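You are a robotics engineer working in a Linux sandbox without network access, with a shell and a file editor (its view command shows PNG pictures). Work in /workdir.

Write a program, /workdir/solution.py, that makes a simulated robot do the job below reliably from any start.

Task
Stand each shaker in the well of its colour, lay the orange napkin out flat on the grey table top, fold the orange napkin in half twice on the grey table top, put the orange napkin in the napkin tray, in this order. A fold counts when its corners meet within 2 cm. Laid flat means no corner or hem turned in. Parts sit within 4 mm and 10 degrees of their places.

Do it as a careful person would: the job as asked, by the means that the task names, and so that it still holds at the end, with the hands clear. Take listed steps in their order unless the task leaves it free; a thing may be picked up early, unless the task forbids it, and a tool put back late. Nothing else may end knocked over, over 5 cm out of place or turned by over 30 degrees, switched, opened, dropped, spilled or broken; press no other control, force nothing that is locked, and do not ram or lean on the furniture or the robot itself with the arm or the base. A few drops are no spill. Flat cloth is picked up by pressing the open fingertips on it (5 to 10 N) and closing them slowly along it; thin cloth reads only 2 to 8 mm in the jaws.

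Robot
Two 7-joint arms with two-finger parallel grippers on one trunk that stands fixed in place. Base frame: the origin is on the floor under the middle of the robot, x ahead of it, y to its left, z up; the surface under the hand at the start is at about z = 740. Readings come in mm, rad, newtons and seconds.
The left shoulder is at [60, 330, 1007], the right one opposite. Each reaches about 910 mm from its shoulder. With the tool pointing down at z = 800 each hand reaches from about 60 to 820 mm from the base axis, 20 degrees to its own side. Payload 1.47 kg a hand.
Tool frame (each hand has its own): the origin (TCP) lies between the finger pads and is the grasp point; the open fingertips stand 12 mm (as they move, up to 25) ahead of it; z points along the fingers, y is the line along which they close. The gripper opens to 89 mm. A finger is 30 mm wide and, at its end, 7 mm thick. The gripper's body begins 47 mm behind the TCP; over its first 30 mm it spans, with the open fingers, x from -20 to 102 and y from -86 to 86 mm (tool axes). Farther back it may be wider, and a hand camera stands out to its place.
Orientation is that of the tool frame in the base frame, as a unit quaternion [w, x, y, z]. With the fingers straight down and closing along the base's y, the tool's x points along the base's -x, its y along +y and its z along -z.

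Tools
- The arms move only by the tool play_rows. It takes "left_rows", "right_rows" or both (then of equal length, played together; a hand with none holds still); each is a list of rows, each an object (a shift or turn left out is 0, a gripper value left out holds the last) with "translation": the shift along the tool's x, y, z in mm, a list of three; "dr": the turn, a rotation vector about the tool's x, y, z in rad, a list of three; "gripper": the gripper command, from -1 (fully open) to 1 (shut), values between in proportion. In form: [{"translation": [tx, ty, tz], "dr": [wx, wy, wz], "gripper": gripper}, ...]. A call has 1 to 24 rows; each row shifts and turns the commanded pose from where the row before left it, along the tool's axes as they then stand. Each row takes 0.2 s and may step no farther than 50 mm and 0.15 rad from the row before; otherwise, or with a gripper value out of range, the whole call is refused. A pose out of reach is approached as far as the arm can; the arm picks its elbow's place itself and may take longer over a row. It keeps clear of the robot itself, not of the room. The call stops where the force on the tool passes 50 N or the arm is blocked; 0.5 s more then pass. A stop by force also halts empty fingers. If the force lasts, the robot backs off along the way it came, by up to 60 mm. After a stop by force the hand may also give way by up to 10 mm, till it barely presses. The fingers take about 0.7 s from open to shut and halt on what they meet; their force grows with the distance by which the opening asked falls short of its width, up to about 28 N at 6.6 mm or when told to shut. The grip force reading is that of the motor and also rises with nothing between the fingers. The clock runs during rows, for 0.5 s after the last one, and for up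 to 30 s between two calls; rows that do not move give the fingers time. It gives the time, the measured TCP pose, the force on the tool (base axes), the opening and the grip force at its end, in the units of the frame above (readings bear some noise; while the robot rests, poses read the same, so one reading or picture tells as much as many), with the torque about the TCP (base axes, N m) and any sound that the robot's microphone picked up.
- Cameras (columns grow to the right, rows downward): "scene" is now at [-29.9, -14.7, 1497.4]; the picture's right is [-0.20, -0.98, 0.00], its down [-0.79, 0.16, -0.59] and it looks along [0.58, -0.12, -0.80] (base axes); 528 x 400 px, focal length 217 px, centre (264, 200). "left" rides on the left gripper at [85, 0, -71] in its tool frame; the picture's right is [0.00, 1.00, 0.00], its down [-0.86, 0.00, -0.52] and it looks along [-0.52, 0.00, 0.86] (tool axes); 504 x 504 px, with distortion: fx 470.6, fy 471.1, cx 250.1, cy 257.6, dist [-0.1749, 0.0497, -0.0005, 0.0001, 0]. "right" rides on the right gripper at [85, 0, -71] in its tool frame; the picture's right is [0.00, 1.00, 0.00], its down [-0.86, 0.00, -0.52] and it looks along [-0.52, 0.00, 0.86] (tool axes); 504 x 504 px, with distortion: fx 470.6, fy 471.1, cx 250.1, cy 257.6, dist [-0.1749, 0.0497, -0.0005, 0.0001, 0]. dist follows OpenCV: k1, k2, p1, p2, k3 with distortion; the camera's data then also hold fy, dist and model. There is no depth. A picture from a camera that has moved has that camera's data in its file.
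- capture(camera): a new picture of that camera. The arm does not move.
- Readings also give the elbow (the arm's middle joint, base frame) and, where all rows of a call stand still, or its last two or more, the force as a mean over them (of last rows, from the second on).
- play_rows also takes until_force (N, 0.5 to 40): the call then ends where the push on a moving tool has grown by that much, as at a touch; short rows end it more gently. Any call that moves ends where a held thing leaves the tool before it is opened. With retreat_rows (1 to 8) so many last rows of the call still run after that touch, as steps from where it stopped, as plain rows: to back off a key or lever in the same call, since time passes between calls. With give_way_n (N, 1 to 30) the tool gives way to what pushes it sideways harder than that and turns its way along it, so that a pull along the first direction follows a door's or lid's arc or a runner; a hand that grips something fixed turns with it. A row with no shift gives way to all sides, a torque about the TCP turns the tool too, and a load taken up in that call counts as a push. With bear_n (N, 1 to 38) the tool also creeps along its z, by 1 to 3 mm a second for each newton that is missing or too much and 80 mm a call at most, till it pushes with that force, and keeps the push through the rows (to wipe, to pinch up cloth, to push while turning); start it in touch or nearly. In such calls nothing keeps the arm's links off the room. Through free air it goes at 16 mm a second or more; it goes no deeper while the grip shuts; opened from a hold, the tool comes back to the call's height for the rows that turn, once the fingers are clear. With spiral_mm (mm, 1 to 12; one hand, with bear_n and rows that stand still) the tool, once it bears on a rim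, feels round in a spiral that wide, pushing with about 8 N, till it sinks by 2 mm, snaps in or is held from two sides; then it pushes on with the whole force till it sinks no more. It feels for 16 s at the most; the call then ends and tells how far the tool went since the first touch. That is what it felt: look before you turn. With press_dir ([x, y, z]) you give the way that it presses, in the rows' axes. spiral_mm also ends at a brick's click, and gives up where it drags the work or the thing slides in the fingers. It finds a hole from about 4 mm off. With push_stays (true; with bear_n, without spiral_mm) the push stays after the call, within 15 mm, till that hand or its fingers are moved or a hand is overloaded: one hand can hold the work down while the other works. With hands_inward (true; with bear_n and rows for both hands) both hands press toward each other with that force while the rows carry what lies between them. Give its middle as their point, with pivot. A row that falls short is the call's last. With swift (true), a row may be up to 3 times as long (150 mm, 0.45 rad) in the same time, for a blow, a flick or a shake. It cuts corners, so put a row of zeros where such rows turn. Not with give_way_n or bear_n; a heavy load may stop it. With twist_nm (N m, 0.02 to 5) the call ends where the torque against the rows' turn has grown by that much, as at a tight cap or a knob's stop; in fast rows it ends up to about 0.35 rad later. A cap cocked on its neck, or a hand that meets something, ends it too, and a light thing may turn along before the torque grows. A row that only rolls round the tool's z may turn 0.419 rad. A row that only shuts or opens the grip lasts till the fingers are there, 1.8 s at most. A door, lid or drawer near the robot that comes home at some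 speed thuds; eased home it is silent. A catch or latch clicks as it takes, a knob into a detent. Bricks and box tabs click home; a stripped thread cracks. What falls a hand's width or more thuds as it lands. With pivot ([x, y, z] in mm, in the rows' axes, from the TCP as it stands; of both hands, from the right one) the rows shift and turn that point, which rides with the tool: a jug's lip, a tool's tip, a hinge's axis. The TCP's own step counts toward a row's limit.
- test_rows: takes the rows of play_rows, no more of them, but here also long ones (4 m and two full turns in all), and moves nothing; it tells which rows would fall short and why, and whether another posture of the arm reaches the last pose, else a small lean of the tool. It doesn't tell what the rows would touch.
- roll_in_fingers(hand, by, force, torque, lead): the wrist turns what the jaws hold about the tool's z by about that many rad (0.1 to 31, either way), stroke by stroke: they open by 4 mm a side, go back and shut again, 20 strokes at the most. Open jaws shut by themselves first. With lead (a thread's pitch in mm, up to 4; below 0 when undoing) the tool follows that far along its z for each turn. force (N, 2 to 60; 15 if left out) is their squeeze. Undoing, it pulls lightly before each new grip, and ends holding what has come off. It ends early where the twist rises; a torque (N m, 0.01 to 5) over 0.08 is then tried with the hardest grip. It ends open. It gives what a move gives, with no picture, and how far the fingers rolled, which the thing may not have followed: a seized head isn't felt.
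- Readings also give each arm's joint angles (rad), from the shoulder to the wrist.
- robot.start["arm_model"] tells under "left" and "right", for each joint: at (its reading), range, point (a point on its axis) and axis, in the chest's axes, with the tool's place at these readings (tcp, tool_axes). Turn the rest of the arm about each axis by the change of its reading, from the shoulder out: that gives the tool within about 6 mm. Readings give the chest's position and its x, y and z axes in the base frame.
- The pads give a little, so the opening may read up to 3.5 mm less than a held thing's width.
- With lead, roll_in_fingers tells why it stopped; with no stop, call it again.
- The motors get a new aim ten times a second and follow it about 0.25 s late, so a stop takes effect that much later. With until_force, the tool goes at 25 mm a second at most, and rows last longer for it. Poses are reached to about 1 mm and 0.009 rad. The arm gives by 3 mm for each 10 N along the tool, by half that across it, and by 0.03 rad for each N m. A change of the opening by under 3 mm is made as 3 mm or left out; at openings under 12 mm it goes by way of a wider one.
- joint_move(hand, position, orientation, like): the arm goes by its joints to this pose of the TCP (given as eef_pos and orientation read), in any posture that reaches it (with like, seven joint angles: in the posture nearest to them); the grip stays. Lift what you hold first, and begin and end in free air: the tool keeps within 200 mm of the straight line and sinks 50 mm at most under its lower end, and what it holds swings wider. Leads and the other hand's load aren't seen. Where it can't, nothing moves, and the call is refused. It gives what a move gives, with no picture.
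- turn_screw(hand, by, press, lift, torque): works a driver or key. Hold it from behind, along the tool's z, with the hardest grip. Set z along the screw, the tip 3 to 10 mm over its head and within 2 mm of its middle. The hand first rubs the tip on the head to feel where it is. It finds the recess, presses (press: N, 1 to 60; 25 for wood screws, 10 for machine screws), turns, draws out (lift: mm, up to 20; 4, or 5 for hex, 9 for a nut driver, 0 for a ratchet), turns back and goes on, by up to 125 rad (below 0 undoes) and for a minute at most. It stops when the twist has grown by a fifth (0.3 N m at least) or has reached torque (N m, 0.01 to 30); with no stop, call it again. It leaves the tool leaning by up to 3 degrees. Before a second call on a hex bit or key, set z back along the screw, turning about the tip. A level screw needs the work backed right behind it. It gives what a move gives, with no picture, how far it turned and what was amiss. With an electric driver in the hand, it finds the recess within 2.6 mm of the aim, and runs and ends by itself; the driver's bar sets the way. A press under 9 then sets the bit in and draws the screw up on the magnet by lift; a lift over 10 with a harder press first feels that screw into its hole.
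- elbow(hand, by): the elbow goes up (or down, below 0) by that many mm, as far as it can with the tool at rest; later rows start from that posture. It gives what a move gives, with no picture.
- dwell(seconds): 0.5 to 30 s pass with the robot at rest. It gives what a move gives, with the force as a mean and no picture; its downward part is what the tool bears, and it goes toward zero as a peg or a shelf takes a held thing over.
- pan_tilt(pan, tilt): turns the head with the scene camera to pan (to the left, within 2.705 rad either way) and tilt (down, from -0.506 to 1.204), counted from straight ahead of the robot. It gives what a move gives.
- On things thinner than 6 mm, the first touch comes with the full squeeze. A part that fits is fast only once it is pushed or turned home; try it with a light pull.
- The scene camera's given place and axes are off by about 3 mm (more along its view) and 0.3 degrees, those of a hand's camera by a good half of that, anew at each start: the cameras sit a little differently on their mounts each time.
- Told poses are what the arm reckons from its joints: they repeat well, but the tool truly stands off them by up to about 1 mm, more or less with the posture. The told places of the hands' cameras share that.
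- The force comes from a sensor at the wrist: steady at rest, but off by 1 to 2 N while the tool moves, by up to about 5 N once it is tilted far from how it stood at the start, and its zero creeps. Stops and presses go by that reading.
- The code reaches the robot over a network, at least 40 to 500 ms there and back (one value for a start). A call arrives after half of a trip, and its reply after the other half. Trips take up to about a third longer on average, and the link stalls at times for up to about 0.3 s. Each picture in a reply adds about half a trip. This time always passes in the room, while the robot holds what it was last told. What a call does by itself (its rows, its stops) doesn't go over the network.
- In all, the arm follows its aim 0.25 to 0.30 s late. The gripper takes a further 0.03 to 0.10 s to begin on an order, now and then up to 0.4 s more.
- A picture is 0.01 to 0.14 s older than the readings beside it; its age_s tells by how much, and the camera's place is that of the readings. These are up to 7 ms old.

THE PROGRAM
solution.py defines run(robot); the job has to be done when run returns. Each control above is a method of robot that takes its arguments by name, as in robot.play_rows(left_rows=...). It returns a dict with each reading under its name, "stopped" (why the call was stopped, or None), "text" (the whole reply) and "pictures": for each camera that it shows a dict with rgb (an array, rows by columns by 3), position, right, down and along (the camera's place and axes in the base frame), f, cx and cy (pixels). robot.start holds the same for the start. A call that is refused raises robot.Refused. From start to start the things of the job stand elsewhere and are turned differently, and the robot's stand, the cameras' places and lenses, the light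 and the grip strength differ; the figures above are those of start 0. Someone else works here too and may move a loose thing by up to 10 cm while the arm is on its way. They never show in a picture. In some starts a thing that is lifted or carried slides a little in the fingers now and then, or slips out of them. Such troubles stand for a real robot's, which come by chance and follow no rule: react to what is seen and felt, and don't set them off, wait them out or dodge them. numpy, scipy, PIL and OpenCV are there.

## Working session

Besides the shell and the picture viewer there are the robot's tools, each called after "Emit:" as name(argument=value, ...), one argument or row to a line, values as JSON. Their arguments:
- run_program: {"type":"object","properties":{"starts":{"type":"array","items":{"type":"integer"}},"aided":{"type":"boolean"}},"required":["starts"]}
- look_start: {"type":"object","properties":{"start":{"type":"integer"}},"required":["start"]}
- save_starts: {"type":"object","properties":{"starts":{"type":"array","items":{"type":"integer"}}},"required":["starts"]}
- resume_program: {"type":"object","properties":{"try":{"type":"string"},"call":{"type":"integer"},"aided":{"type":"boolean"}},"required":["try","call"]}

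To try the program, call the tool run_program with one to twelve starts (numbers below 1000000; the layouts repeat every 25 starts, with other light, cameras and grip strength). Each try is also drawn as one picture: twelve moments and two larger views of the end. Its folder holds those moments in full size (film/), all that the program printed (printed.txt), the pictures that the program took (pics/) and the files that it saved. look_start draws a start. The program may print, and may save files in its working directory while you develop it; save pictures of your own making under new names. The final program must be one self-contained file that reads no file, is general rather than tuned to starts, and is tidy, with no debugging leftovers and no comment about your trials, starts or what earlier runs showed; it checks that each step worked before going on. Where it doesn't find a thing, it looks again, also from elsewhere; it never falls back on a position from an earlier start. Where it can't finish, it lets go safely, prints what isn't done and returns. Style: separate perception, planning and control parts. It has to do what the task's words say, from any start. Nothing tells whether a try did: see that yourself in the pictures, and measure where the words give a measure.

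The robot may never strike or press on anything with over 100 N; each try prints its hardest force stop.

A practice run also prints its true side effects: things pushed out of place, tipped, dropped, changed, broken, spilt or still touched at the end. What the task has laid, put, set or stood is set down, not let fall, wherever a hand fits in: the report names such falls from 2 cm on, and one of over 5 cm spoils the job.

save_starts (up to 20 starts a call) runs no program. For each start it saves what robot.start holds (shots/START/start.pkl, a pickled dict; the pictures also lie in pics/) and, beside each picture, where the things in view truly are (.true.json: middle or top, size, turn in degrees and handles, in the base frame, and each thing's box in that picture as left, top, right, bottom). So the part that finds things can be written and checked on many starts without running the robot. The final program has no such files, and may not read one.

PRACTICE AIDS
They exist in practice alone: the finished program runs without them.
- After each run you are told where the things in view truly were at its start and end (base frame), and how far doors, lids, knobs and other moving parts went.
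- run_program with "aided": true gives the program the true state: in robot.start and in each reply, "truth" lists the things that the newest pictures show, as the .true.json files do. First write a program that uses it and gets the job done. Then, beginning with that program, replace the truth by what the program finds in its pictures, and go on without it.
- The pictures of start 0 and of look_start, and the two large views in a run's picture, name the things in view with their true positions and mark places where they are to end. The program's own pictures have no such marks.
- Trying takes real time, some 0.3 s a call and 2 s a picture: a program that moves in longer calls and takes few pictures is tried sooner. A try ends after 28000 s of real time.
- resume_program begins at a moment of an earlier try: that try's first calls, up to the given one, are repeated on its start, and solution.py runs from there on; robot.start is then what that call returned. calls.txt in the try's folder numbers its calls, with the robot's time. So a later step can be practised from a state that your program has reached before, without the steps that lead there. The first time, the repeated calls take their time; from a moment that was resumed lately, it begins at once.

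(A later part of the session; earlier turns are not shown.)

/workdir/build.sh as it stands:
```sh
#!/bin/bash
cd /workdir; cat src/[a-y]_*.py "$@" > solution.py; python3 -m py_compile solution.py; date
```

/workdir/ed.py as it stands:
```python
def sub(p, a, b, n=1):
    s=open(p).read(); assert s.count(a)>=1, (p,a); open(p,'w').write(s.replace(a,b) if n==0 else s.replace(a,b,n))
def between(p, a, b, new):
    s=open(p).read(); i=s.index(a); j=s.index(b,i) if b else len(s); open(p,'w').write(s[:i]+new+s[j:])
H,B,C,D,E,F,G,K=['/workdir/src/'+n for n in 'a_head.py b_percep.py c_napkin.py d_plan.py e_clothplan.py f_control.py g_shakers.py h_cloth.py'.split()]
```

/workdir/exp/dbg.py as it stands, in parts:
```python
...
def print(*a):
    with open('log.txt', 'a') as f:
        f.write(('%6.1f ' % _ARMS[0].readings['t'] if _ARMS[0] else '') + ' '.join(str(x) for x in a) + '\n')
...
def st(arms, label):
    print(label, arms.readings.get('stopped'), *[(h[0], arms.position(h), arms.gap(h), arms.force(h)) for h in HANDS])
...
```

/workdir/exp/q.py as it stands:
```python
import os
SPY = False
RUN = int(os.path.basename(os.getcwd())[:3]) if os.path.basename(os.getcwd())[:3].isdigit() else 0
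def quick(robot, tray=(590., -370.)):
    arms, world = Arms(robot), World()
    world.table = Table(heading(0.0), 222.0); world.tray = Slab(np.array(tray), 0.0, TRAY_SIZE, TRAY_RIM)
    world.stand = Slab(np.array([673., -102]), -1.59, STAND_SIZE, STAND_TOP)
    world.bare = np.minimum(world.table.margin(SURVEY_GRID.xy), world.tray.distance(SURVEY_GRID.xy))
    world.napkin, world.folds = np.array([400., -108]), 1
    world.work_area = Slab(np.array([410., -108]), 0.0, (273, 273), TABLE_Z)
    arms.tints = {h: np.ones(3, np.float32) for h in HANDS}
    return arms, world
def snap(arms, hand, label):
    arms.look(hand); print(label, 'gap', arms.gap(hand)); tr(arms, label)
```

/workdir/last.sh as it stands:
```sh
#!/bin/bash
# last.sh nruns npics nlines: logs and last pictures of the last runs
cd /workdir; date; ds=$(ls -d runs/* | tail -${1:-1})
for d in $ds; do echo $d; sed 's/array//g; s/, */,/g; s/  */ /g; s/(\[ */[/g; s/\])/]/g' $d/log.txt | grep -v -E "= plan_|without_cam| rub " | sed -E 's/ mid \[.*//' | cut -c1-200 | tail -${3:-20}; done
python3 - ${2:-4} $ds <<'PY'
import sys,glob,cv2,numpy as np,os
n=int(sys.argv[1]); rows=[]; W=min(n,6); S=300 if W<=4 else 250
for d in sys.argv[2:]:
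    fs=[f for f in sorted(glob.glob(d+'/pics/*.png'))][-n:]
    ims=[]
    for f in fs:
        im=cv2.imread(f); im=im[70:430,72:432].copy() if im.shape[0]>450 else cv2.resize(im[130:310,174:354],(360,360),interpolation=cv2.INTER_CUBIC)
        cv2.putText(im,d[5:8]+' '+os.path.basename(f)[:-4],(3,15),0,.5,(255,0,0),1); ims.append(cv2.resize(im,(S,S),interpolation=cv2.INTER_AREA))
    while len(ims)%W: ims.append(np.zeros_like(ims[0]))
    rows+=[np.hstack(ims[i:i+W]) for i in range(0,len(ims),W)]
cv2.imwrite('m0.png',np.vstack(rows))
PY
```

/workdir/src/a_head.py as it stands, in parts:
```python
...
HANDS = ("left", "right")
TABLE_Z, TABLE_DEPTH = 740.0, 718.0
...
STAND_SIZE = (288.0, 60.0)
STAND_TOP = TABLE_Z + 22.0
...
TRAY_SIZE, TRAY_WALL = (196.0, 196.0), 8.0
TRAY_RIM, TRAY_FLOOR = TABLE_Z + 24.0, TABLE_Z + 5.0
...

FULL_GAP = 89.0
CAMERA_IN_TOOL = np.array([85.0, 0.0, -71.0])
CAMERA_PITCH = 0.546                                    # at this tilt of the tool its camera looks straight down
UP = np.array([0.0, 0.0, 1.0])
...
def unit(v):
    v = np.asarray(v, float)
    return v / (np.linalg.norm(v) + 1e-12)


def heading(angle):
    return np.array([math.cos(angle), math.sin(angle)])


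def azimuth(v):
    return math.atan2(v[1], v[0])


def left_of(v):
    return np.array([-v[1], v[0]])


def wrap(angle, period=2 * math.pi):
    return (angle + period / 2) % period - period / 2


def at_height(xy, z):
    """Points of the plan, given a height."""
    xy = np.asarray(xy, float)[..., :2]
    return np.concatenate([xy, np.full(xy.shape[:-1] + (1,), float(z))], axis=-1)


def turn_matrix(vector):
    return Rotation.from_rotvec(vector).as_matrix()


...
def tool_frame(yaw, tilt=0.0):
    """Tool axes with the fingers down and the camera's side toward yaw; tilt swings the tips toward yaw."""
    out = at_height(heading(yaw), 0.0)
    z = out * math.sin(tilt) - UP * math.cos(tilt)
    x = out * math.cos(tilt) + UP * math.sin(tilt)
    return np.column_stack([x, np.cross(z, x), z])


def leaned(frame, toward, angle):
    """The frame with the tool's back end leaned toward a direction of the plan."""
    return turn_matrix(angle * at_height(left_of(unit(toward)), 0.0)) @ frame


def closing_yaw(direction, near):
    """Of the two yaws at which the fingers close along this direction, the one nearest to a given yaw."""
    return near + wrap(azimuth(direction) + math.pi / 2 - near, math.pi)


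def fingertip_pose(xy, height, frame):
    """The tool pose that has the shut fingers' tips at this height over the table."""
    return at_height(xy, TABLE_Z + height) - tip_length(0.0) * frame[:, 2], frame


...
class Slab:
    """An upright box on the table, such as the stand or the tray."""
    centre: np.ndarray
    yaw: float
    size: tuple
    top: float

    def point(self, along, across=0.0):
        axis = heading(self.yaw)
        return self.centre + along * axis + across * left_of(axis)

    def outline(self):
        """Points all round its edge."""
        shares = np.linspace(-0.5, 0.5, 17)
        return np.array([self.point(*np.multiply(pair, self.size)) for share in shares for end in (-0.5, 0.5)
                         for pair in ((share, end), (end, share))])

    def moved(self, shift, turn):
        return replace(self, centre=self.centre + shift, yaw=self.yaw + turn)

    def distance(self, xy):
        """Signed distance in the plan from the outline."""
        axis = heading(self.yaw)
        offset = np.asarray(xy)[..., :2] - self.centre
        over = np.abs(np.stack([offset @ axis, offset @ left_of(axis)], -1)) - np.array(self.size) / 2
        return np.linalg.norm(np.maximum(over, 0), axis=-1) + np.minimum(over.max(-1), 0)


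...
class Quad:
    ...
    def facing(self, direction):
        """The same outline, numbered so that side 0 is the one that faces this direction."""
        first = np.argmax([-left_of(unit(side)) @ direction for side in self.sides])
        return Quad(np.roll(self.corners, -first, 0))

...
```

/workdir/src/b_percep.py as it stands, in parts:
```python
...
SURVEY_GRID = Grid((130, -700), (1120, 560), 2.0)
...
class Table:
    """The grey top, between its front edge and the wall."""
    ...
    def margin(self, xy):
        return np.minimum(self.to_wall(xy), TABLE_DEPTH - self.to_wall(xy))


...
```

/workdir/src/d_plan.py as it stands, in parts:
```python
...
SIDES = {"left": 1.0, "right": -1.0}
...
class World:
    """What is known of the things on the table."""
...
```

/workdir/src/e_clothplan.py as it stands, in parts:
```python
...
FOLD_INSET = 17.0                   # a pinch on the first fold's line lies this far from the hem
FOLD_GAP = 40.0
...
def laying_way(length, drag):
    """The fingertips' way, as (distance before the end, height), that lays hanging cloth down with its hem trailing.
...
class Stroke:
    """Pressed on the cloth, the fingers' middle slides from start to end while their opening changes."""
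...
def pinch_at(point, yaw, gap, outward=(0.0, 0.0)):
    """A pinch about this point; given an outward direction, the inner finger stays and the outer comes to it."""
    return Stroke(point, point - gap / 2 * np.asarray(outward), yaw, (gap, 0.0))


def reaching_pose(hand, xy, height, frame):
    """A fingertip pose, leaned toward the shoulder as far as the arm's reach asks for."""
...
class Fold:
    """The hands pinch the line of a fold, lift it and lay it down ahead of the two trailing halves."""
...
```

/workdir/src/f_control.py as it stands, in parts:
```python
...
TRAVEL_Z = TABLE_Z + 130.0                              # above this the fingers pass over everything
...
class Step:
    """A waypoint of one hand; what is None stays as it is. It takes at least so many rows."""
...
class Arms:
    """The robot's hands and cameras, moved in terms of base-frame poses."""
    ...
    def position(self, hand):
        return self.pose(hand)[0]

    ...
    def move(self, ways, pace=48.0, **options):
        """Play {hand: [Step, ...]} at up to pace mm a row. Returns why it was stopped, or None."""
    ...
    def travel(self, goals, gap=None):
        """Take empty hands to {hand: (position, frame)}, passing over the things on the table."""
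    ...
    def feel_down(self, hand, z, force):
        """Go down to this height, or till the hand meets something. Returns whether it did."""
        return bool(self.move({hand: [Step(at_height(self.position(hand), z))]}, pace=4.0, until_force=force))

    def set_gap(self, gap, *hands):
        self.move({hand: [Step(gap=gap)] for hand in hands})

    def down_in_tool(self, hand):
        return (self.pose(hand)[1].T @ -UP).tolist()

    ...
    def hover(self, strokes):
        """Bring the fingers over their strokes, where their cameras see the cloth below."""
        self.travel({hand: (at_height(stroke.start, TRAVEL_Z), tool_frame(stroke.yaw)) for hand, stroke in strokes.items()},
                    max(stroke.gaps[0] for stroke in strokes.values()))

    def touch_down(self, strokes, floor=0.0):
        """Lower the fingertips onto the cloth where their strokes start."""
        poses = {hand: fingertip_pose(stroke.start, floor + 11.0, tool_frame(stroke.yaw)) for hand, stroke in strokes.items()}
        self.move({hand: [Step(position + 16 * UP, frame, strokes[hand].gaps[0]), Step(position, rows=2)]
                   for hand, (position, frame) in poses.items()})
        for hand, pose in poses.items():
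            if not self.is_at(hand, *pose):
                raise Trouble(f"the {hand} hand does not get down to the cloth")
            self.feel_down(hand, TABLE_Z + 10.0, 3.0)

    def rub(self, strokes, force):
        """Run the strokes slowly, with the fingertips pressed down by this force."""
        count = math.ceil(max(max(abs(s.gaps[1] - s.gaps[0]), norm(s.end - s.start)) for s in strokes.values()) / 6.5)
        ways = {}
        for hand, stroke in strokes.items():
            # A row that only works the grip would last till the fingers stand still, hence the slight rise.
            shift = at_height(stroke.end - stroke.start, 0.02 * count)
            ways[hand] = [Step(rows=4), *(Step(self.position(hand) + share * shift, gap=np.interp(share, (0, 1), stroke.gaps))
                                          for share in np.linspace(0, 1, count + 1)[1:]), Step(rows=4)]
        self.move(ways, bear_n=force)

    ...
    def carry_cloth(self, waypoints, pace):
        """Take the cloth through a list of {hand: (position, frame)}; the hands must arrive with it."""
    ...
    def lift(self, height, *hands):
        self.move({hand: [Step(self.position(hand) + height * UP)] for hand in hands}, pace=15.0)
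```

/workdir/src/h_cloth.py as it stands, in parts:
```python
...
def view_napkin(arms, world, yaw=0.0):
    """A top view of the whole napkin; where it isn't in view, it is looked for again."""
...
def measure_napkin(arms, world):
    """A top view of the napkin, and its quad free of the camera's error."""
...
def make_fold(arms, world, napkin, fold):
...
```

```bash
cd /workdir; cat > exp/e17.py <<'EOF'
def quick(robot, tray=(590., -370.)):
    arms, world = Arms(robot), World()
    world.table = Table(heading(0.0), 222.0); world.tray = Slab(np.array(tray), 0.0, TRAY_SIZE, TRAY_RIM)
    world.stand = Slab(np.array([673., -102]), -1.59, STAND_SIZE, STAND_TOP)
    world.bare = np.minimum(world.table.margin(SURVEY_GRID.xy), world.tray.distance(SURVEY_GRID.xy))
    world.napkin, world.folds = np.array([400., -108]), 0
    world.work_area = Slab(np.array([410., -108]), 0.0, (273, 273), TABLE_Z)
    return arms, world
def first(arms, world):
    napkin, quad = measure_napkin(arms, world)
    a, b, c, d = quad.facing(-heading(0.0)).corners
    ends = {'left': (c + d) / 2, 'right': (a + b) / 2}
    along = unit(ends['left'] - ends['right']); lead = left_of(along)
    pinches = {h: pinch_at(e - SIDES[h] * FOLD_INSET * along, azimuth(along), FOLD_GAP) for h, e in ends.items()}
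    make_fold(arms, world, napkin, Fold(pinches, lead, np.array([410., 10.]), wrap(math.pi / 2 - azimuth(lead)), 0.6))
def second(arms, world, rise=55.0, splay=(0.35, 0.3), gap=64.0, tips=5.0, inset=20.0, hang=118.0):
    napkin, quad = measure_napkin(arms, world)
    a, b, c, d = quad.facing(-heading(0.0)).corners
    ends = {'left': (a + d) / 2, 'right': (b + c) / 2}
    across = unit(ends['left'] - ends['right']); lead = -left_of(across)
    A, B = 'left', 'right'
    out = {h: SIDES[h] * across for h in HANDS}
    yaws = {h: azimuth(out[h]) for h in HANDS}
    pts = {A: ends[A] - FOLD_INSET * out[A], B: ends[B] - inset * out[B]}
    sp = {A: splay[0], B: splay[1]}
    frames = {h: leaned(tool_frame(yaws[h]), out[h], sp[h]) for h in HANDS}
    pinch = {A: pinch_at(pts[A], yaws[A], FOLD_GAP)}
    arms.travel({A: (at_height(pts[A], TRAVEL_Z), tool_frame(yaws[A])), B: (at_height(pts[B] + 110 * out[B], TRAVEL_Z), frames[B])}, FOLD_GAP)
    arms.touch_down(pinch); arms.rub(pinch, 8.0); snap(arms, A, 'pinched')
    arms.carry_cloth([{A: fingertip_pose(pts[A], 12.0, tool_frame(yaws[A]))}, {A: fingertip_pose(pts[A], rise, frames[A])}], 15.0)
    arms.move({B: [Step(*fingertip_pose(pts[B] + 25 * out[B], 70.0, frames[B]), gap), Step(rows=2)]})
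    snap(arms, B, 'tent')
    low = tips + 16 * math.sin(sp[B])
    arms.move({B: [Step(*fingertip_pose(pts[B], low, frames[B])), Step(rows=2)]}, pace=20.0)
    st(arms, 'astride'); snap(arms, B, 'astride')
    arms.move({B: [*(Step(arms.position(B) + 0.02 * k * UP, gap=gap * (1 - k / 7)) for k in range(1, 8)), Step(rows=4)]})
    st(arms, 'shut'); snap(arms, B, 'shut')
    middle = (pts[A] + pts[B]) / 2
    end, turn = np.array([475., middle[1] - 60]), wrap(-azimuth(lead))
    ahead = heading(0.0)
    def poses(point, height, turn, lean=0.0):
        spin = turn_matrix(turn * UP)
        return {h: reaching_pose(h, point + spin[:2, :2] @ (pts[h] - middle), height + 16 * math.sin(sp[h]), leaned(spin @ frames[h], ahead, lean)) for h in HANDS}
    way = [poses(end - before * ahead, max(height, 8.0), turn, 0.6 * np.interp(height, (0, 25, 55), (1, 0.67, 0))) for before, height in laying_way(hang, 50.0)]
    arms.carry_cloth([poses(middle, 50.0, 0.0), poses(middle, hang + 15.0, 0.0)], 20.0)
    st(arms, 'hang'); snap(arms, B, 'hang')
    arms.carry_cloth(way[:1], 20.0)
    arms.carry_cloth(way[1:], 16.0)
    st(arms, 'laid'); snap(arms, B, 'laid')
    leaving = [poses(end + beyond * ahead, height, turn, 0.6) for beyond, height in ((28.0, 22.0), (36.0, 60.0))]
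    arms.move({h: [Step(gap=18.0), Step(rows=2), *(Step(*w[h]) for w in leaving)] for h in HANDS}, pace=10.0)
    world.napkin, world.folds = end - 50 * ahead, 2
    view_napkin(arms, world)
def run(robot):
    arms, world = quick(robot)
    first(arms, world)
    print('CALL', arms.calls)
    second(arms, world)
EOF
./build.sh exp/dbg.py exp/q.py exp/e17.py
```

```text
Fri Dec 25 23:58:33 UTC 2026
```

Emit:
resume_program(
  try="014_start2",
  call=140,
  aided=true,
)

```text
start 2: the program ran to its end; ended at 365 s after 37 calls; force stops 0; side effects: none; picture: runs/035_start2/film.png
truly, at the start (base frame, mm): cruet stand middle [673.0, -102.0, 751.0], turned -91.0 degrees; paprika shaker middle [475.0, 7.0, 772.0], turned -10.0 degrees; garlic shaker middle [466.0, -67.0, 772.0], turned 72.0 degrees; parsley shaker middle [473.0, -139.0, 772.0], turned -88.0 degrees; pepper shaker middle [772.0, -175.0, 772.0], turned 21.0 degrees; sea salt shaker middle [578.0, -206.0, 772.0], turned -91.0 degrees; orange napkin middle [344.0, -351.0, 756.0], its own corners [[287.0, -282.0, 742.0], [277.0, -430.0, 743.0], [402.0, -436.0, 741.0], [391.0, -257.0, 741.0]], 36% lying open; grey table top top [580.0, 175.0, 740.0], turned 90.0 degrees; napkin tray top [590.0, -370.0, 745.0], turned -90.0 degrees; napkin tray middle [590.0, -370.0, 752.0], turned -90.0 degrees; teal t-shirt middle [491.0, 310.0, 742.0], its own corners (two of the hem, then the upper outer ends) [[259.0, 144.0, 742.0], [259.0, 477.0, 742.0], [606.0, 563.0, 743.0], [606.0, 58.0, 743.0]], the middle of its top edge [694.0, 310.0, 742.0], 100% lying open
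truly, at the end (base frame, mm): cruet stand middle [673.0, -102.0, 751.0], turned -91.0 degrees; paprika shaker middle [675.0, 10.0, 780.0], turned 11.0 degrees; garlic shaker middle [674.0, -47.0, 780.0], turned 94.0 degrees; parsley shaker middle [673.0, -103.0, 780.0], turned -43.0 degrees; pepper shaker middle [673.0, -158.0, 780.0], turned 75.0 degrees; sea salt shaker middle [671.0, -214.0, 780.0], turned -34.0 degrees; orange napkin middle [438.0, -99.0, 752.0], its own corners [[367.0, -170.0, 741.0], [390.0, -162.0, 746.0], [392.0, -123.0, 741.0], [366.0, -144.0, 741.0]], 25% lying open; grey table top top [580.0, 175.0, 740.0], turned 90.0 degrees; napkin tray top [590.0, -370.0, 745.0], turned -90.0 degrees; teal t-shirt middle [491.0, 310.0, 742.0], its own corners (two of the hem, then the upper outer ends) [[259.0, 144.0, 742.0], [259.0, 477.0, 742.0], [606.0, 563.0, 743.0], [606.0, 58.0, 743.0]], the middle of its top edge [694.0, 310.0, 742.0], 100% lying open
```

```bash
cd /workdir; ./last.sh 1 12 50
```

```text
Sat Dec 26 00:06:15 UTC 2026
runs/035_start2
 255.4 n0255.png area 0.980 len [272.9 273.8 262.7 269.2] gaps [6.5 1.7 0.8 3.2] rag 4.8 rum 0
 255.4 TRUTH [[252,53,741],[262,-211,745],[529,-211,741],[519,62,744]] 0.98 750.0 sides [264,267,273,267] diag 383 375
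 260.1 n0260.png area 0.979 len [272.8 273.6 262.4 269. ] gaps [6.8 2.3 0.6 3.3] rag 4.7 rum 0
 260.1 TRUTH [[252,53,741],[262,-211,745],[529,-211,741],[519,62,744]] 0.98 750.0 sides [264,267,273,267] diag 383 375
 260.1 > make_fold call 4 []
 284.4 carry ('l',[-0.4,2.1,-7.4],2.0) ('r',[-0.6,-0.8,-3.4],2.0)
 289.4 carry ('l',[-0.7,-0.7,0.1],2.0) ('r',[0.9,0.7,0.8],2.0)
 292.7 CALL 13
 296.2 n0296.png area 0.502 len [274.3 137.3 270.9 134.5] gaps [3.8 2.9 1.2 0.9] rag 3.7 rum 0
 296.2 TRUTH [[273,-109,741],[280,-105,746],[550,-111,742],[547,-108,741]] 0.51 747.0 sides [9,270,4,274] diag 277 267
 300.9 n0300.png area 0.503 len [274.7 137.8 271.2 134.3] gaps [3.4 3. 1.4 1. ] rag 3.5 rum 0
 300.9 TRUTH [[273,-109,741],[280,-105,746],[550,-111,742],[547,-108,741]] 0.51 747.0 sides [9,270,4,274] diag 277 267
 315.5 pinched gap 2.0
 315.5 TRUTH pinched [[275,-87,741],[282,-85,746],[547,-96,742],[544,-95,741]] 0.47 761.0 sides [9,265,3,269] diag 272 262
 317.9 carry ('l',[-0.8,1.6,-4. ],2.0)
 319.6 tent gap 64.0
 319.6 TRUTH tent [[289,-81,741],[309,-80,746],[525,-85,741],[530,-84,741]] 0.4 815.0 sides [21,216,5,241] diag 236 221
 322.3 astride None ('l',[410.1,18.8,814.9],2.0,[-0.3,-0.4,-1. ]) ('r',[411.9,-97.6,773.8],64.0,[0. ,0.6,-1. ])
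 322.3 astride gap 64.0
 322.3 TRUTH astride [[289,-81,741],[309,-80,746],[525,-85,741],[530,-84,741]] 0.4 815.0 sides [21,216,5,241] diag 236 221
 345.5 shut None ('l',[410.1,18.7,814.9],2.0,[-0.2,-0.1,-0.9]) ('r',[411.8,-97.6,773.8],2.8,[-0.7,0.3,0. ])
 345.5 shut gap 2.8
 345.5 TRUTH shut [[297,-85,741],[322,-84,746],[510,-91,742],[527,-85,741]] 0.38 815.0 sides [26,188,18,230] diag 213 205
 348.6 carry ('l',[-0.2,0.2,-0.6],2.0) ('r',[0. ,0.4,-0.1],2.8)
 348.6 hang None ('l',[410.9,17.7,901.6],2.0,[-0.4,-0.5,-1. ]) ('r',[412.4,-97.2,901.7],2.8,[-0.6,0.5,-0.9])
 348.6 hang gap 2.8
 348.6 TRUTH hang [[419,-96,766],[408,-88,797],[429,-87,786],[419,-93,764]] 0.15 916.0 sides [34,24,25,4] diag 24 35
 351.7 carry ('l',[-0.5,-0.4,0. ],2.0) ('r',[0.9,0.3,-0.4],2.8)
 356.6 carry ('l',[1.5,0. ,1.2],1.6) ('r',[1. ,-0.8,1.7],2.8)
 356.6 laid None ('l',[489.9,-42.5,774.2],1.6,[-0.1,-0.2,-0.2]) ('r',[489.6,-158.4,774.3],2.8,[-0.1,0.9,-0.5])
 356.6 laid gap 2.8
 356.6 TRUTH laid [[370,-169,741],[394,-158,747],[393,-125,741],[368,-144,741]] 0.24 788.0 sides [27,34,31,25] diag 50 30
 364.7 n0364.png area 0.247 len [151.5 117.9 141.3 132.8] gaps [2.2 6.5 4.2 4.9] rag 5.9 rum 356
 364.7 TRUTH [[367,-170,741],[390,-162,746],[392,-123,741],[366,-144,741]] 0.25 779.0 sides [25,39,33,26] diag 53 30
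```

View /workdir/m0.png

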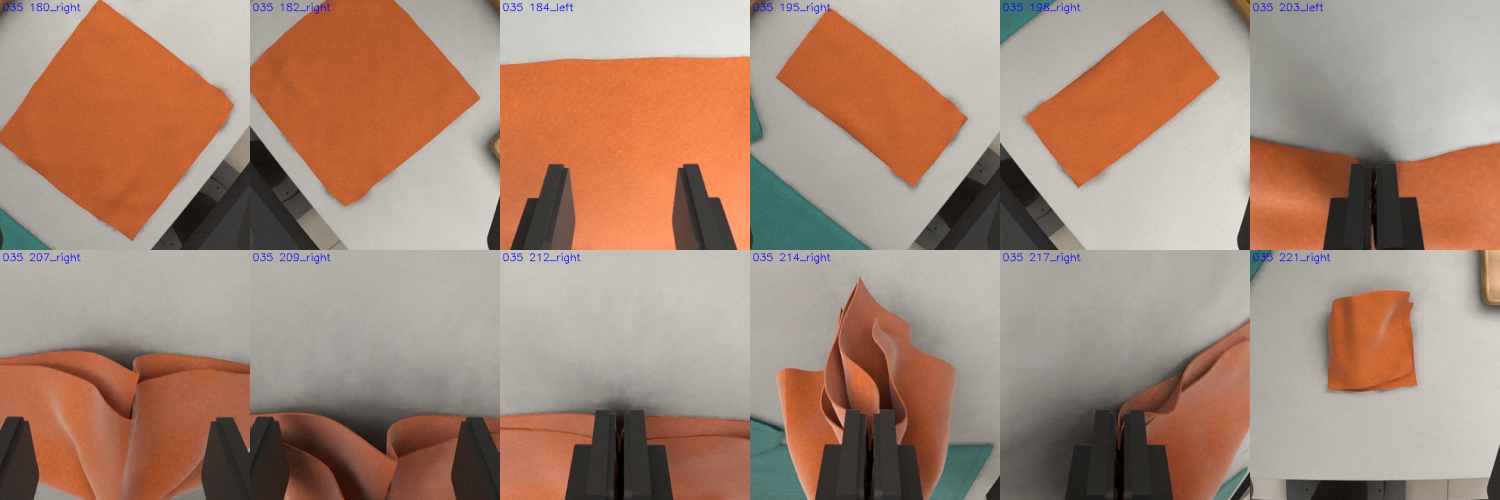

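```bash
cd /workdir; python3 - <<'EOF'
from ed import *
sub(E,'''    yaw: float
    gaps: tuple

''','''    yaw: float
    gaps: tuple
    tilt: float = 0.0       # a tilted finger touches with one corner

    @property
    def frame(self):
        return tool_frame(self.yaw, self.tilt)

    @property
    def rise(self):
        """The height of the fingertips' middle over their lowest point."""
        return FINGER_WIDTH / 2 * abs(math.sin(self.tilt))

''')
sub(H,'FULL_GAP = 89.0\n','FULL_GAP, FINGER_WIDTH = 89.0, 30.0\n')
sub(F,'(at_height(stroke.start, TRAVEL_Z), tool_frame(stroke.yaw)) for','(at_height(stroke.start, TRAVEL_Z), stroke.frame) for')
sub(F,'fingertip_pose(stroke.start, floor + 11.0, tool_frame(stroke.yaw))','fingertip_pose(stroke.start, floor + 11.0 + stroke.rise, stroke.frame)')
sub(F,'self.move(ways, bear_n=force)','self.move(ways, bear_n=force, press_dir=self.down_in_tool(next(iter(strokes))))')
EOF
cat > exp/e18.py <<'EOF'
def quick(robot, tray=(590., -370.)):
    arms, world = Arms(robot), World()
    world.table = Table(heading(0.0), 222.0); world.tray = Slab(np.array(tray), 0.0, TRAY_SIZE, TRAY_RIM)
    world.stand = Slab(np.array([673., -102]), -1.59, STAND_SIZE, STAND_TOP)
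    world.bare = np.minimum(world.table.margin(SURVEY_GRID.xy), world.tray.distance(SURVEY_GRID.xy))
    world.napkin, world.folds = np.array([400., -108]), 0
    world.work_area = Slab(np.array([410., -108]), 0.0, (273, 273), TABLE_Z)
    return arms, world
def first(arms, world, off=4.5):
    napkin, quad = measure_napkin(arms, world)
    a, b, c, d = quad.facing(-heading(0.0)).corners
    ends = {'left': (c + d) / 2, 'right': (a + b) / 2}
    along = unit(ends['left'] - ends['right']); lead = left_of(along)
    pinches = {h: pinch_at(e - SIDES[h] * FOLD_INSET * along - off * lead, azimuth(along), FOLD_GAP) for h, e in ends.items()}
    make_fold(arms, world, napkin, Fold(pinches, lead, np.array([410., 10.]), wrap(math.pi / 2 - azimuth(lead)), 0.6))
def second(arms, world, splay=0.35, gap=40.0, insets=(19.0, 17.0), hang=120.0, force=6.0, stretch=0.0):
    napkin, quad = measure_napkin(arms, world)
    a, b, c, d = quad.facing(-heading(0.0)).corners
    ends = {'left': (a + d) / 2, 'right': (b + c) / 2}
    across = unit(ends['left'] - ends['right']); lead = -left_of(across)
    A, B = 'left', 'right'
    out = {h: SIDES[h] * across for h in HANDS}
    pts = {h: ends[h] - i * out[h] for h, i in zip(HANDS, insets)}
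    pinch = {h: Stroke(pts[h], pts[h], azimuth(out[h]), (gap, 0.0), -splay) for h in HANDS}
    frames = {h: pinch[h].frame for h in HANDS}
    arms.hover(pinch)
    arms.touch_down(pinch); st(arms, 'down'); snap(arms, A, 'down'); snap(arms, B, 'down')
    arms.rub(pinch, force); st(arms, 'pinched'); snap(arms, A, 'pinched'); snap(arms, B, 'pinched')
    middle = (pts[A] + pts[B]) / 2
    end, turn = np.array([475., middle[1] - 60]), wrap(-azimuth(lead))
    ahead = heading(0.0)
    def poses(point, height, turn, lean=0.0):
        spin = turn_matrix(turn * UP)
        return {h: reaching_pose(h, point + spin[:2, :2] @ (pts[h] + stretch * out[h] - middle), height + pinch[h].rise, leaned(spin @ frames[h], ahead, lean)) for h in HANDS}
    way = [poses(end - before * ahead, max(height, 8.0), turn, 0.6 * np.interp(height, (0, 25, 55), (1, 0.67, 0))) for before, height in laying_way(hang, 50.0)]
    arms.carry_cloth([poses(middle, hang + 15.0, 0.0)], 20.0)
    st(arms, 'hang'); snap(arms, A, 'hang'); snap(arms, B, 'hang')
    arms.carry_cloth(way[:1], 20.0)
    arms.carry_cloth(way[1:], 16.0)
    st(arms, 'laid'); snap(arms, B, 'laid')
    leaving = [poses(end + beyond * ahead, height, turn, 0.6) for beyond, height in ((28.0, 22.0), (36.0, 60.0))]
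    arms.move({h: [Step(gap=18.0), Step(rows=2), *(Step(*w[h]) for w in leaving)] for h in HANDS}, pace=10.0)
    world.napkin, world.folds = end - 50 * ahead, 2
    view_napkin(arms, world)
def run(robot):
    arms, world = quick(robot)
    first(arms, world)
    print('CALL', arms.calls)
    second(arms, world)
EOF
./build.sh exp/dbg.py exp/q.py exp/e18.py
```

```text
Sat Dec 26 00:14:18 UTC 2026
```

Emit:
resume_program(
  try="014_start2",
  call=140,
  aided=true,
)

```text
start 2: the program ran to its end; ended at 343 s after 35 calls; force stops 0; side effects: none; picture: runs/036_start2/film.png
truly, at the start (base frame, mm): cruet stand middle [673.0, -102.0, 751.0], turned -91.0 degrees; paprika shaker middle [475.0, 7.0, 772.0], turned -10.0 degrees; garlic shaker middle [466.0, -67.0, 772.0], turned 72.0 degrees; parsley shaker middle [473.0, -139.0, 772.0], turned -88.0 degrees; pepper shaker middle [772.0, -175.0, 772.0], turned 21.0 degrees; sea salt shaker middle [578.0, -206.0, 772.0], turned -91.0 degrees; orange napkin middle [344.0, -351.0, 756.0], its own corners [[287.0, -282.0, 742.0], [277.0, -430.0, 743.0], [402.0, -436.0, 741.0], [391.0, -257.0, 741.0]], 36% lying open; grey table top top [580.0, 175.0, 740.0], turned 90.0 degrees; napkin tray top [590.0, -370.0, 745.0], turned -90.0 degrees; napkin tray middle [590.0, -370.0, 752.0], turned -90.0 degrees; teal t-shirt middle [491.0, 310.0, 742.0], its own corners (two of the hem, then the upper outer ends) [[259.0, 144.0, 742.0], [259.0, 477.0, 742.0], [606.0, 563.0, 743.0], [606.0, 58.0, 743.0]], the middle of its top edge [694.0, 310.0, 742.0], 100% lying open
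truly, at the end (base frame, mm): cruet stand middle [673.0, -102.0, 751.0], turned -91.0 degrees; paprika shaker middle [675.0, 10.0, 780.0], turned 11.0 degrees; garlic shaker middle [674.0, -47.0, 780.0], turned 94.0 degrees; parsley shaker middle [673.0, -103.0, 780.0], turned -43.0 degrees; pepper shaker middle [673.0, -158.0, 780.0], turned 75.0 degrees; sea salt shaker middle [671.0, -214.0, 780.0], turned -34.0 degrees; orange napkin middle [415.0, -93.0, 748.0], its own corners [[329.0, -129.0, 741.0], [376.0, -167.0, 744.0], [373.0, -143.0, 741.0], [384.0, -123.0, 741.0]], 28% lying open; grey table top top [580.0, 175.0, 740.0], turned 90.0 degrees; napkin tray top [590.0, -370.0, 745.0], turned -90.0 degrees; teal t-shirt middle [491.0, 310.0, 742.0], its own corners (two of the hem, then the upper outer ends) [[259.0, 144.0, 742.0], [259.0, 477.0, 742.0], [606.0, 563.0, 743.0], [606.0, 58.0, 743.0]], the middle of its top edge [694.0, 310.0, 742.0], 100% lying open
```

```bash
cd /workdir; ./last.sh 1 12 50
```

```text
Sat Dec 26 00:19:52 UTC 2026
runs/036_start2
 255.3 n0255.png area 0.980 len [272.8 273.7 262.8 269.2] gaps [6.5 1.8 0.9 3.3] rag 4.7 rum 0
 255.3 TRUTH [[252,53,741],[262,-211,745],[529,-211,741],[519,62,744]] 0.98 750.0 sides [264,267,273,267] diag 383 375
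 260.0 n0260.png area 0.980 len [273.4 273.7 262.3 269.1] gaps [7. 2.3 0.6 3.3] rag 4.8 rum 0
 260.0 TRUTH [[252,53,741],[262,-211,745],[529,-211,741],[519,62,744]] 0.98 750.0 sides [264,267,273,267] diag 383 375
 260.0 > make_fold call 4 []
 283.8 carry ('l',[0. ,2.7,-7.5],2.0) ('r',[-0.2,-1.3,-3.4],2.0)
 288.9 carry ('l',[-0.7,-0.5,0.7],2.0) ('r',[0.9,0.2,0.9],2.0)
 292.2 CALL 13
 295.7 n0295.png area 0.497 len [290.7 131.2 274.1 134. ] gaps [10.8 9. 8.8 5.2] rag 12.8 rum 531
 295.7 TRUTH [[263,-95,741],[288,-98,746],[556,-93,741],[537,-91,741]] 0.51 763.0 sides [26,268,19,274] diag 293 249
 300.3 n0300.png area 0.500 len [290.7 131.4 274.7 134.2] gaps [10.7 9.1 7. 4. ] rag 11.2 rum 449
 300.3 TRUTH [[263,-95,741],[288,-98,746],[556,-93,741],[537,-91,741]] 0.51 763.0 sides [26,268,19,274] diag 293 249
 311.2 down stopped in row 4 (right hand): the force on the tool changed by as much as was asked; the commanded pose now lies on the row's line,as far along as the tool got ('l',[406.1,20.6,768.7],40.
 311.2 down gap 40.4
 311.2 TRUTH down [[263,-96,741],[288,-98,746],[556,-93,741],[537,-91,741]] 0.51 761.0 sides [26,268,19,274] diag 293 249
 311.2 down gap 40.0
 311.2 TRUTH down [[263,-96,741],[288,-98,746],[556,-92,741],[537,-91,741]] 0.51 761.0 sides [26,268,19,274] diag 293 249
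 321.4 pinched None ('l',[407.4,20.1,769.4],2.8,[-1.2,0.2,7.3]) ('r',[409.9,-92.8,771.7],5.2,[-0.5,1.1,5.5])
 321.4 pinched gap 2.8
 321.4 TRUTH pinched [[282,-101,741],[309,-104,746],[536,-97,742],[533,-90,741]] 0.45 769.0 sides [28,227,8,251] diag 254 224
 321.4 pinched gap 5.2
 321.4 TRUTH pinched [[282,-101,741],[309,-104,746],[536,-97,742],[533,-90,741]] 0.45 769.0 sides [28,227,8,251] diag 254 224
 324.9 carry ('l',[-0.7,0.7,-3.5],2.4) ('r',[0.1,-0.6,-3.8],2.0)
 324.9 hang None ('l',[406.1,21.6,900.3],2.4,[-0.1,-1.2,-0.4]) ('r',[409.5,-93.4,900. ],2.0,[-0.2,1.3,-0.8])
 324.9 hang gap 2.4
 324.9 TRUTH hang [[383,-70,741],[404,-93,767],[444,-67,743],[449,-59,741]] 0.12 891.0 sides [41,53,10,67] diag 61 62
 324.9 hang gap 2.0
 324.9 TRUTH hang [[382,-69,741],[403,-93,767],[444,-67,743],[448,-59,741]] 0.12 891.0 sides [41,54,9,67] diag 62 62
 328.7 carry ('l',[0.2,0.1,-0.3],2.4) ('r',[-0.2,0. ,-0.8],2.0)
 333.6 carry ('l',[0.2,0.3,1.4],2.4) ('r',[0.4,-0.8,1.5],2.0)
 333.6 laid None ('l',[488.6,-38.8,774.1],2.4,[-0.4,-0.7,-0.2]) ('r',[488.8,-153.6,774.2],2.0,[-0.2,0.9,-0.8])
 333.6 laid gap 2.0
 333.6 TRUTH laid [[330,-128,741],[377,-166,745],[373,-143,741],[384,-123,741]] 0.27 780.0 sides [61,24,23,54] diag 46 44
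 341.9 n0341.png area 0.268 len [154.4 135.4 142.4 140.9] gaps [28.2 4.5 4.5 7.8] rag 21.0 rum 1396
 341.9 TRUTH [[329,-129,741],[376,-167,744],[373,-143,741],[384,-123,741]] 0.28 781.0 sides [61,24,23,55] diag 46 45
```

View /workdir/m0.png

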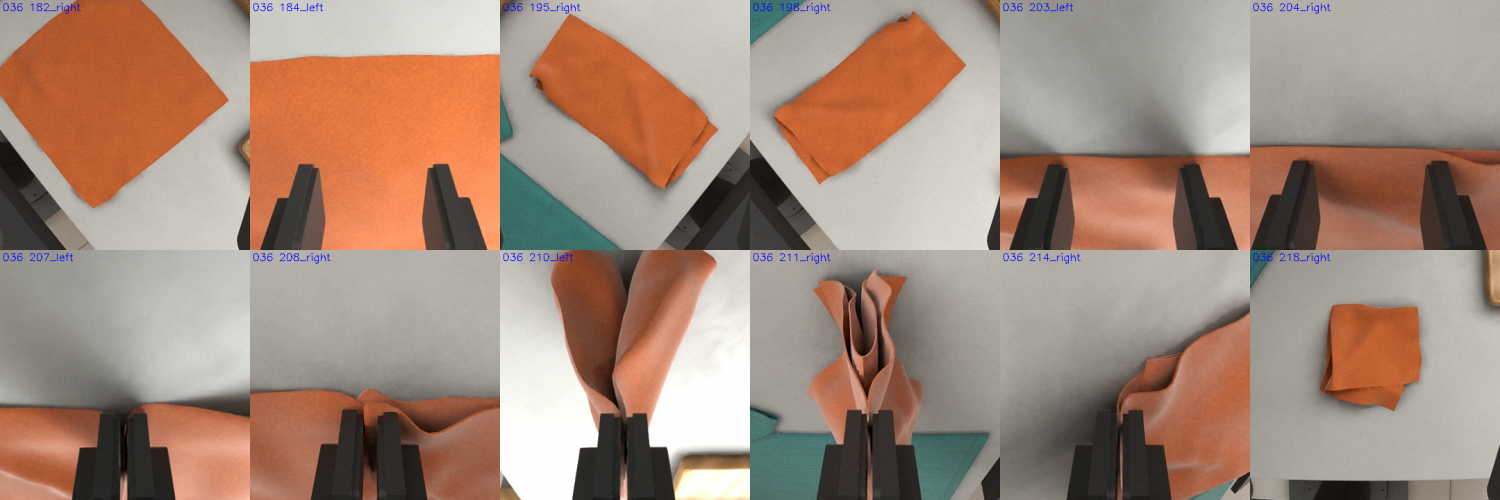

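```bash
cd /workdir; ls runs | tr '\n' ' '; echo; which gcc cc g++ clang; nproc; for d in runs/0{12,13,14,15,16,17,18,19,20,21,22,23,26,27,30,31}*; do echo == $d; cat $d/log.txt $d/printed.txt 2>/dev/null | grep -E "TRUTH|truth" | grep -E " 0\.(2[0-9]?|3) " | sed 's/, */,/g' | cut -c1-170 | tail -4; done
```

```text
003_start23 004_start9 005_start0 006_start0 007_start1 007_start12 007_start18 007_start2 007_start23 007_start3 007_start5 007_start9 008_start0 008_start2 008_start4 008_start9 009_start0 009_start4 009_start9 010_start0 010_start2 010_start4 011_start2 012_start2 013_start2 014_start2 015_start2 016_start2 017_start2 018_start2 019_start2 020_start2 021_start2 022_start2 023_start2 024_start1 024_start3 024_start5 024_start6 025_start1 025_start3 025_start5 025_start6 026_start2 027_start2 028_start18 028_start23 028_start7 028_start8 029_start10 029_start11 029_start13 029_start18 030_start2 031_start2 032_start2 033_start2 034_start2 035_start2 036_start2 
2
== runs/012_start2
TRUTH  t=192 [[380.0,-38.0,1064.0],[389.0,-250.0,1070.0],[408.0,-291.0,838.0],[433.0,-28.0,844.0]] 0.21 1075.0 {}
== runs/013_start2
== runs/014_start2
== runs/015_start2
== runs/016_start2
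== runs/017_start2
== runs/018_start2
== runs/019_start2
== runs/020_start2
TRUTH laid t=313 [[435.0,-36.0,748.0],[437.0,-44.0,747.0],[454.0,-50.0,741.0],[439.0,-36.0,752.0]] 0.24 775.0 {}
TRUTH opened t=318 [[435.0,-36.0,748.0],[437.0,-44.0,747.0],[454.0,-50.0,741.0],[439.0,-36.0,752.0]] 0.26 771.0 {}
TRUTH v1.png t=321 [[435.0,-36.0,748.0],[437.0,-44.0,747.0],[454.0,-50.0,741.0],[439.0,-36.0,752.0]] 0.26 771.0 {}
== runs/021_start2
TRUTH pinched t=338 [[418.0,-40.0,749.0],[422.0,-46.0,747.0],[440.0,-50.0,741.0],[422.0,-44.0,753.0]] 0.21 780.0 {}
TRUTH laid t=351 [[662.0,-381.0,754.0],[656.0,-411.0,751.0],[653.0,-427.0,746.0],[645.0,-407.0,754.0]] 0.24 789.0 {}
TRUTH v1.png t=360 [[586.0,-374.0,753.0],[579.0,-404.0,751.0],[578.0,-418.0,746.0],[571.0,-395.0,754.0]] 0.25 783.0 {}
== runs/022_start2
TRUTH pinched t=334 [[420.0,-53.0,741.0],[424.0,-58.0,741.0],[439.0,-61.0,740.0],[423.0,-52.0,743.0]] 0.21 779.0 {}
== runs/023_start2
TRUTH before t=343 [[371.0,-313.0,751.0],[377.0,-310.0,747.0],[385.0,-294.0,741.0],[393.0,-315.0,748.0]] 0.2 811.0 {}
TRUTH laid t=347 [[516.0,-326.0,756.0],[522.0,-321.0,752.0],[524.0,-304.0,746.0],[535.0,-326.0,753.0]] 0.23 779.0 {}
TRUTH opened t=351 [[518.0,-326.0,755.0],[524.0,-322.0,752.0],[526.0,-305.0,746.0],[529.0,-323.0,754.0]] 0.25 781.0 {}
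TRUTH v1.png t=357 [[518.0,-326.0,755.0],[524.0,-322.0,752.0],[526.0,-305.0,746.0],[529.0,-323.0,754.0]] 0.25 781.0 {}
== runs/026_start2
== runs/027_start2
== runs/030_start2
== runs/031_start2
 356.5    TRUTH hang [[253,-298,741],[239,-331,741],[209,-397,740],[343,-315,741]] 0.2 870.0 sides [36,73,157,92] diag 108 105which: no gcc in (/usr/local/sbin:/usr/local/bin:/usr/sbin:/usr/bin:/sbin:/bin)
which: no cc in (/usr/local/sbin:/usr/local/bin:/usr/sbin:/usr/bin:/sbin:/bin)
which: no g++ in (/usr/local/sbin:/usr/local/bin:/usr/sbin:/usr/bin:/sbin:/bin)
which: no clang in (/usr/local/sbin:/usr/local/bin:/usr/sbin:/usr/bin:/sbin:/bin)
```

```bash
cd /workdir; sed -n 150,156p runs/035_start2/calls.txt | cut -c1-100; cat > exp/e19.py <<'EOF'
def quick(robot, tray=(590., -370.)):
    arms, world = Arms(robot), World()
    world.table = Table(heading(0.0), 222.0); world.tray = Slab(np.array(tray), 0.0, TRAY_SIZE, TRAY_RIM)
    world.stand = Slab(np.array([673., -102]), -1.59, STAND_SIZE, STAND_TOP)
    world.bare = np.minimum(world.table.margin(SURVEY_GRID.xy), world.tray.distance(SURVEY_GRID.xy))
    world.napkin, world.folds = np.array([410., -40]), 1
    world.work_area = Slab(np.array([410., -108]), 0.0, (273, 273), TABLE_Z)
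    return arms, world
def sweep(arms, hand, edge, outward, near_yaw, depth=32.0, beyond=6.0, alpha=0.09, force=8.0, alpha_end=None):
    gap = depth + beyond
    yaw = closing_yaw(outward, near_yaw)
    frame = leaned(tool_frame(yaw), outward, alpha)
    start = edge + (beyond - gap / 2) * outward
    arms.travel({hand: (at_height(start, TRAVEL_Z - 40), frame)}, gap)
    arms.move({hand: [Step(*fingertip_pose(start, 13.0, frame)), Step(rows=2)]})
    arms.feel_down(hand, TABLE_Z + 10, 3.0)
    st(arms, 'down'); snap(arms, hand, 'down')
    for g0, g1 in ((gap, gap / 2), (gap / 2, 0.0)):
        p = arms.position(hand); n = 3
        arms.move({hand: [Step(rows=3), *(Step(p + at_height(-outward * (g0 - g1) / 2 * k / n, 0.02 * k), gap=g0 + (g1 - g0) * k / n) for k in range(1, n + 1)), Step(rows=3)]}, bear_n=force, press_dir=arms.down_in_tool(hand))
        st(arms, 'swept'); snap(arms, hand, 'swept')
    arms.lift(55.0, hand); st(arms, 'up'); snap(arms, hand, 'up')
    arms.lift(-50.0, hand); arms.set_gap(40.0, hand); arms.lift(40.0, hand)
def run(robot):
    arms, world = quick(robot)
    sweep(arms, 'right', np.array([549., -92.]), heading(0.0), -1.57)
    sweep(arms, 'right', np.array([273., -92.]), heading(math.pi), -1.57, alpha=0.13)
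    sweep(arms, 'left', np.array([549., 8.]), heading(0.0), 1.57, alpha=0.11)
EOF
./build.sh exp/dbg.py exp/q.py exp/e19.py
```

```text
150 280.5 s play_rows
151 284.4 s play_rows
152 289.4 s play_rows
153 292.7 s play_rows
154 296.2 s play_rows
155 296.6 s capture
156 300.9 s play_rows
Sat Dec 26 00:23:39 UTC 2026
```

Emit:
resume_program(
  try="035_start2",
  call=153,
  aided=true,
)

```text
start 2: the program ran to its end; ended at 358 s after 39 calls; force stops 0; side effects: none; picture: runs/037_start2/film.png
truly, at the start (base frame, mm): cruet stand middle [673.0, -102.0, 751.0], turned -91.0 degrees; paprika shaker middle [475.0, 7.0, 772.0], turned -10.0 degrees; garlic shaker middle [466.0, -67.0, 772.0], turned 72.0 degrees; parsley shaker middle [473.0, -139.0, 772.0], turned -88.0 degrees; pepper shaker middle [772.0, -175.0, 772.0], turned 21.0 degrees; sea salt shaker middle [578.0, -206.0, 772.0], turned -91.0 degrees; orange napkin middle [344.0, -351.0, 756.0], its own corners [[287.0, -282.0, 742.0], [277.0, -430.0, 743.0], [402.0, -436.0, 741.0], [391.0, -257.0, 741.0]], 36% lying open; grey table top top [580.0, 175.0, 740.0], turned 90.0 degrees; napkin tray top [590.0, -370.0, 745.0], turned -90.0 degrees; napkin tray middle [590.0, -370.0, 752.0], turned -90.0 degrees; teal t-shirt middle [491.0, 310.0, 742.0], its own corners (two of the hem, then the upper outer ends) [[259.0, 144.0, 742.0], [259.0, 477.0, 742.0], [606.0, 563.0, 743.0], [606.0, 58.0, 743.0]], the middle of its top edge [694.0, 310.0, 742.0], 100% lying open
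truly, at the end (base frame, mm): cruet stand middle [673.0, -102.0, 751.0], turned -91.0 degrees; garlic shaker middle [674.0, -47.0, 780.0], turned 94.0 degrees; parsley shaker middle [673.0, -103.0, 780.0], turned -43.0 degrees; pepper shaker middle [673.0, -158.0, 780.0], turned 75.0 degrees; sea salt shaker middle [671.0, -214.0, 780.0], turned -34.0 degrees; orange napkin middle [432.0, -61.0, 742.0], its own corners [[294.0, -123.0, 741.0], [306.0, -115.0, 750.0], [572.0, -113.0, 741.0], [567.0, -120.0, 741.0]], 50% lying open; grey table top top [580.0, 175.0, 740.0], turned 90.0 degrees; napkin tray top [590.0, -370.0, 745.0], turned -90.0 degrees; teal t-shirt middle [491.0, 310.0, 742.0], its own corners (two of the hem, then the upper outer ends) [[259.0, 144.0, 742.0], [259.0, 477.0, 742.0], [606.0, 563.0, 743.0], [606.0, 58.0, 743.0]], the middle of its top edge [694.0, 310.0, 742.0], 100% lying open; napkin tray middle [590.0, -370.0, 752.0], turned -90.0 degrees
```

```bash
cd /workdir; sed -i 's/W=min(n,6)/W=min(n,6) if n%6==0 or n<6 else 4/' last.sh; ./last.sh 1 12 50 | sed -E "s/stopped in row.*got//" | grep -v ' gap '
```

```text
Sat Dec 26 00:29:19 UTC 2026
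runs/037_start2
 300.2 down  ('l',[526.7,60.2,821.1],18.
 300.2 TRUTH down [[273,-109,741],[280,-105,746],[550,-111,742],[547,-108,741]] 0.51 747.0 sides [9,270,4,274] diag 277 267
 303.4 swept None ('l',[526.6,60.2,821.1],18.0,[-0.4,-0.5,-0.5]) ('r',[533.1,-92.4,767.5],18.4,[2.1,-0.3,8.5])
 303.4 TRUTH swept [[274,-109,741],[280,-105,746],[539,-111,742],[539,-109,740]] 0.5 749.0 sides [9,259,3,265] diag 265 259
 306.7 swept None ('l',[526.6,60.2,821.1],18.0,[-0.1,-0.6,-0.6]) ('r',[521.6,-92. ,767.3],1.2,[1.3,1.3,7.7])
 306.7 TRUTH swept [[273,-109,741],[280,-105,746],[520,-102,741],[524,-114,740]] 0.49 759.0 sides [9,240,13,251] diag 247 244
 308.7 STOPPED stopped in row 4 (right hand): the held thing left the tool; the commanded pose is now the measured one
 308.7 up stopped in row 4 (right hand): the held thing left the tool; the commanded pose is now the measured one ('l',[526.7,60.1,821.1],18.0,[-0.2,-0.5,-0.5]) ('r',[519.4,-92.2,810. ],0.4,[0. ,0.3,-
 308.7 TRUTH up [[273,-109,741],[279,-105,746],[540,-108,741],[537,-113,741]] 0.51 751.0 sides [9,261,6,264] diag 267 258
 320.8 down  ('l',[526.7,60.2,821.1],18.
 320.8 TRUTH down [[287,-112,741],[293,-109,747],[561,-110,741],[558,-112,741]] 0.51 748.0 sides [9,268,4,271] diag 274 265
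 324.1 swept None ('l',[526.7,60.2,821.1],18.0,[-0.3,-0.3,-0.7]) ('r',[292.1,-91.1,768.5],19.2,[-0.4,0.4,-0.7])
 324.1 TRUTH swept [[287,-112,741],[293,-109,747],[561,-110,741],[558,-112,741]] 0.51 748.0 sides [9,268,4,271] diag 274 265
 327.4 swept None ('l',[526.6,60.2,821.1],18.0,[-0.4,-0.4,-0.7]) ('r',[302.7,-89.4,766.7],1.2,[-1.3,0.3,8. ])
 327.4 TRUTH swept [[287,-113,740],[304,-107,747],[558,-117,741],[555,-119,741]] 0.5 756.0 sides [19,254,4,268] diag 271 251
 329.6 up None ('l',[526.7,60.2,821. ],18.0,[-0.1,-0.5,-0.8]) ('r',[301.3,-91.4,820.2],1.2,[-0.5,0.5,-1.1])
 329.6 TRUTH up [[280,-125,741],[303,-110,802],[556,-118,741],[553,-120,741]] 0.5 802.0 sides [67,260,4,273] diag 276 258
 342.7 down  ('l',[539.9,7.9,766.6],38.0,
 342.7 TRUTH down [[284,-130,741],[293,-120,751],[556,-118,741],[554,-119,741]] 0.51 758.0 sides [17,263,2,270] diag 272 261
 346.0 swept None ('l',[535. ,7.8,766.4],19.6,[4.5,0.2,7.7]) ('r',[301.1,-91.5,809.7],40.4,[-0.2,0.5,-0.5])
 346.0 TRUTH swept [[283,-130,741],[292,-120,751],[556,-115,741],[553,-117,741]] 0.51 758.0 sides [17,264,4,270] diag 273 261
 349.2 swept None ('l',[522.7,6.5,765.7],1.2,[1.2,-0.2,7.5]) ('r',[301.1,-91.5,809.7],40.4,[-0.3,0.4,-0.4])
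 349.2 TRUTH swept [[284,-131,741],[294,-122,750],[559,-104,741],[555,-110,741]] 0.49 760.0 sides [16,266,7,272] diag 276 261
 351.1 STOPPED stopped in row 3 (left hand): the held thing left the tool; the commanded pose is now the measured one
 351.1 up stopped in row 3 (left hand): the held thing left the tool; the commanded pose is now the measured one ('l',[520.3,7.6,795.3],0.0,[-0.3,0.1,-0.8]) ('r',[301.2,-91.5,809.7],40.4,[-0.5,0.6,-0.
 351.1 TRUTH up [[283,-131,741],[294,-122,750],[559,-104,741],[555,-112,741]] 0.5 759.0 sides [17,266,9,273] diag 277 261
```

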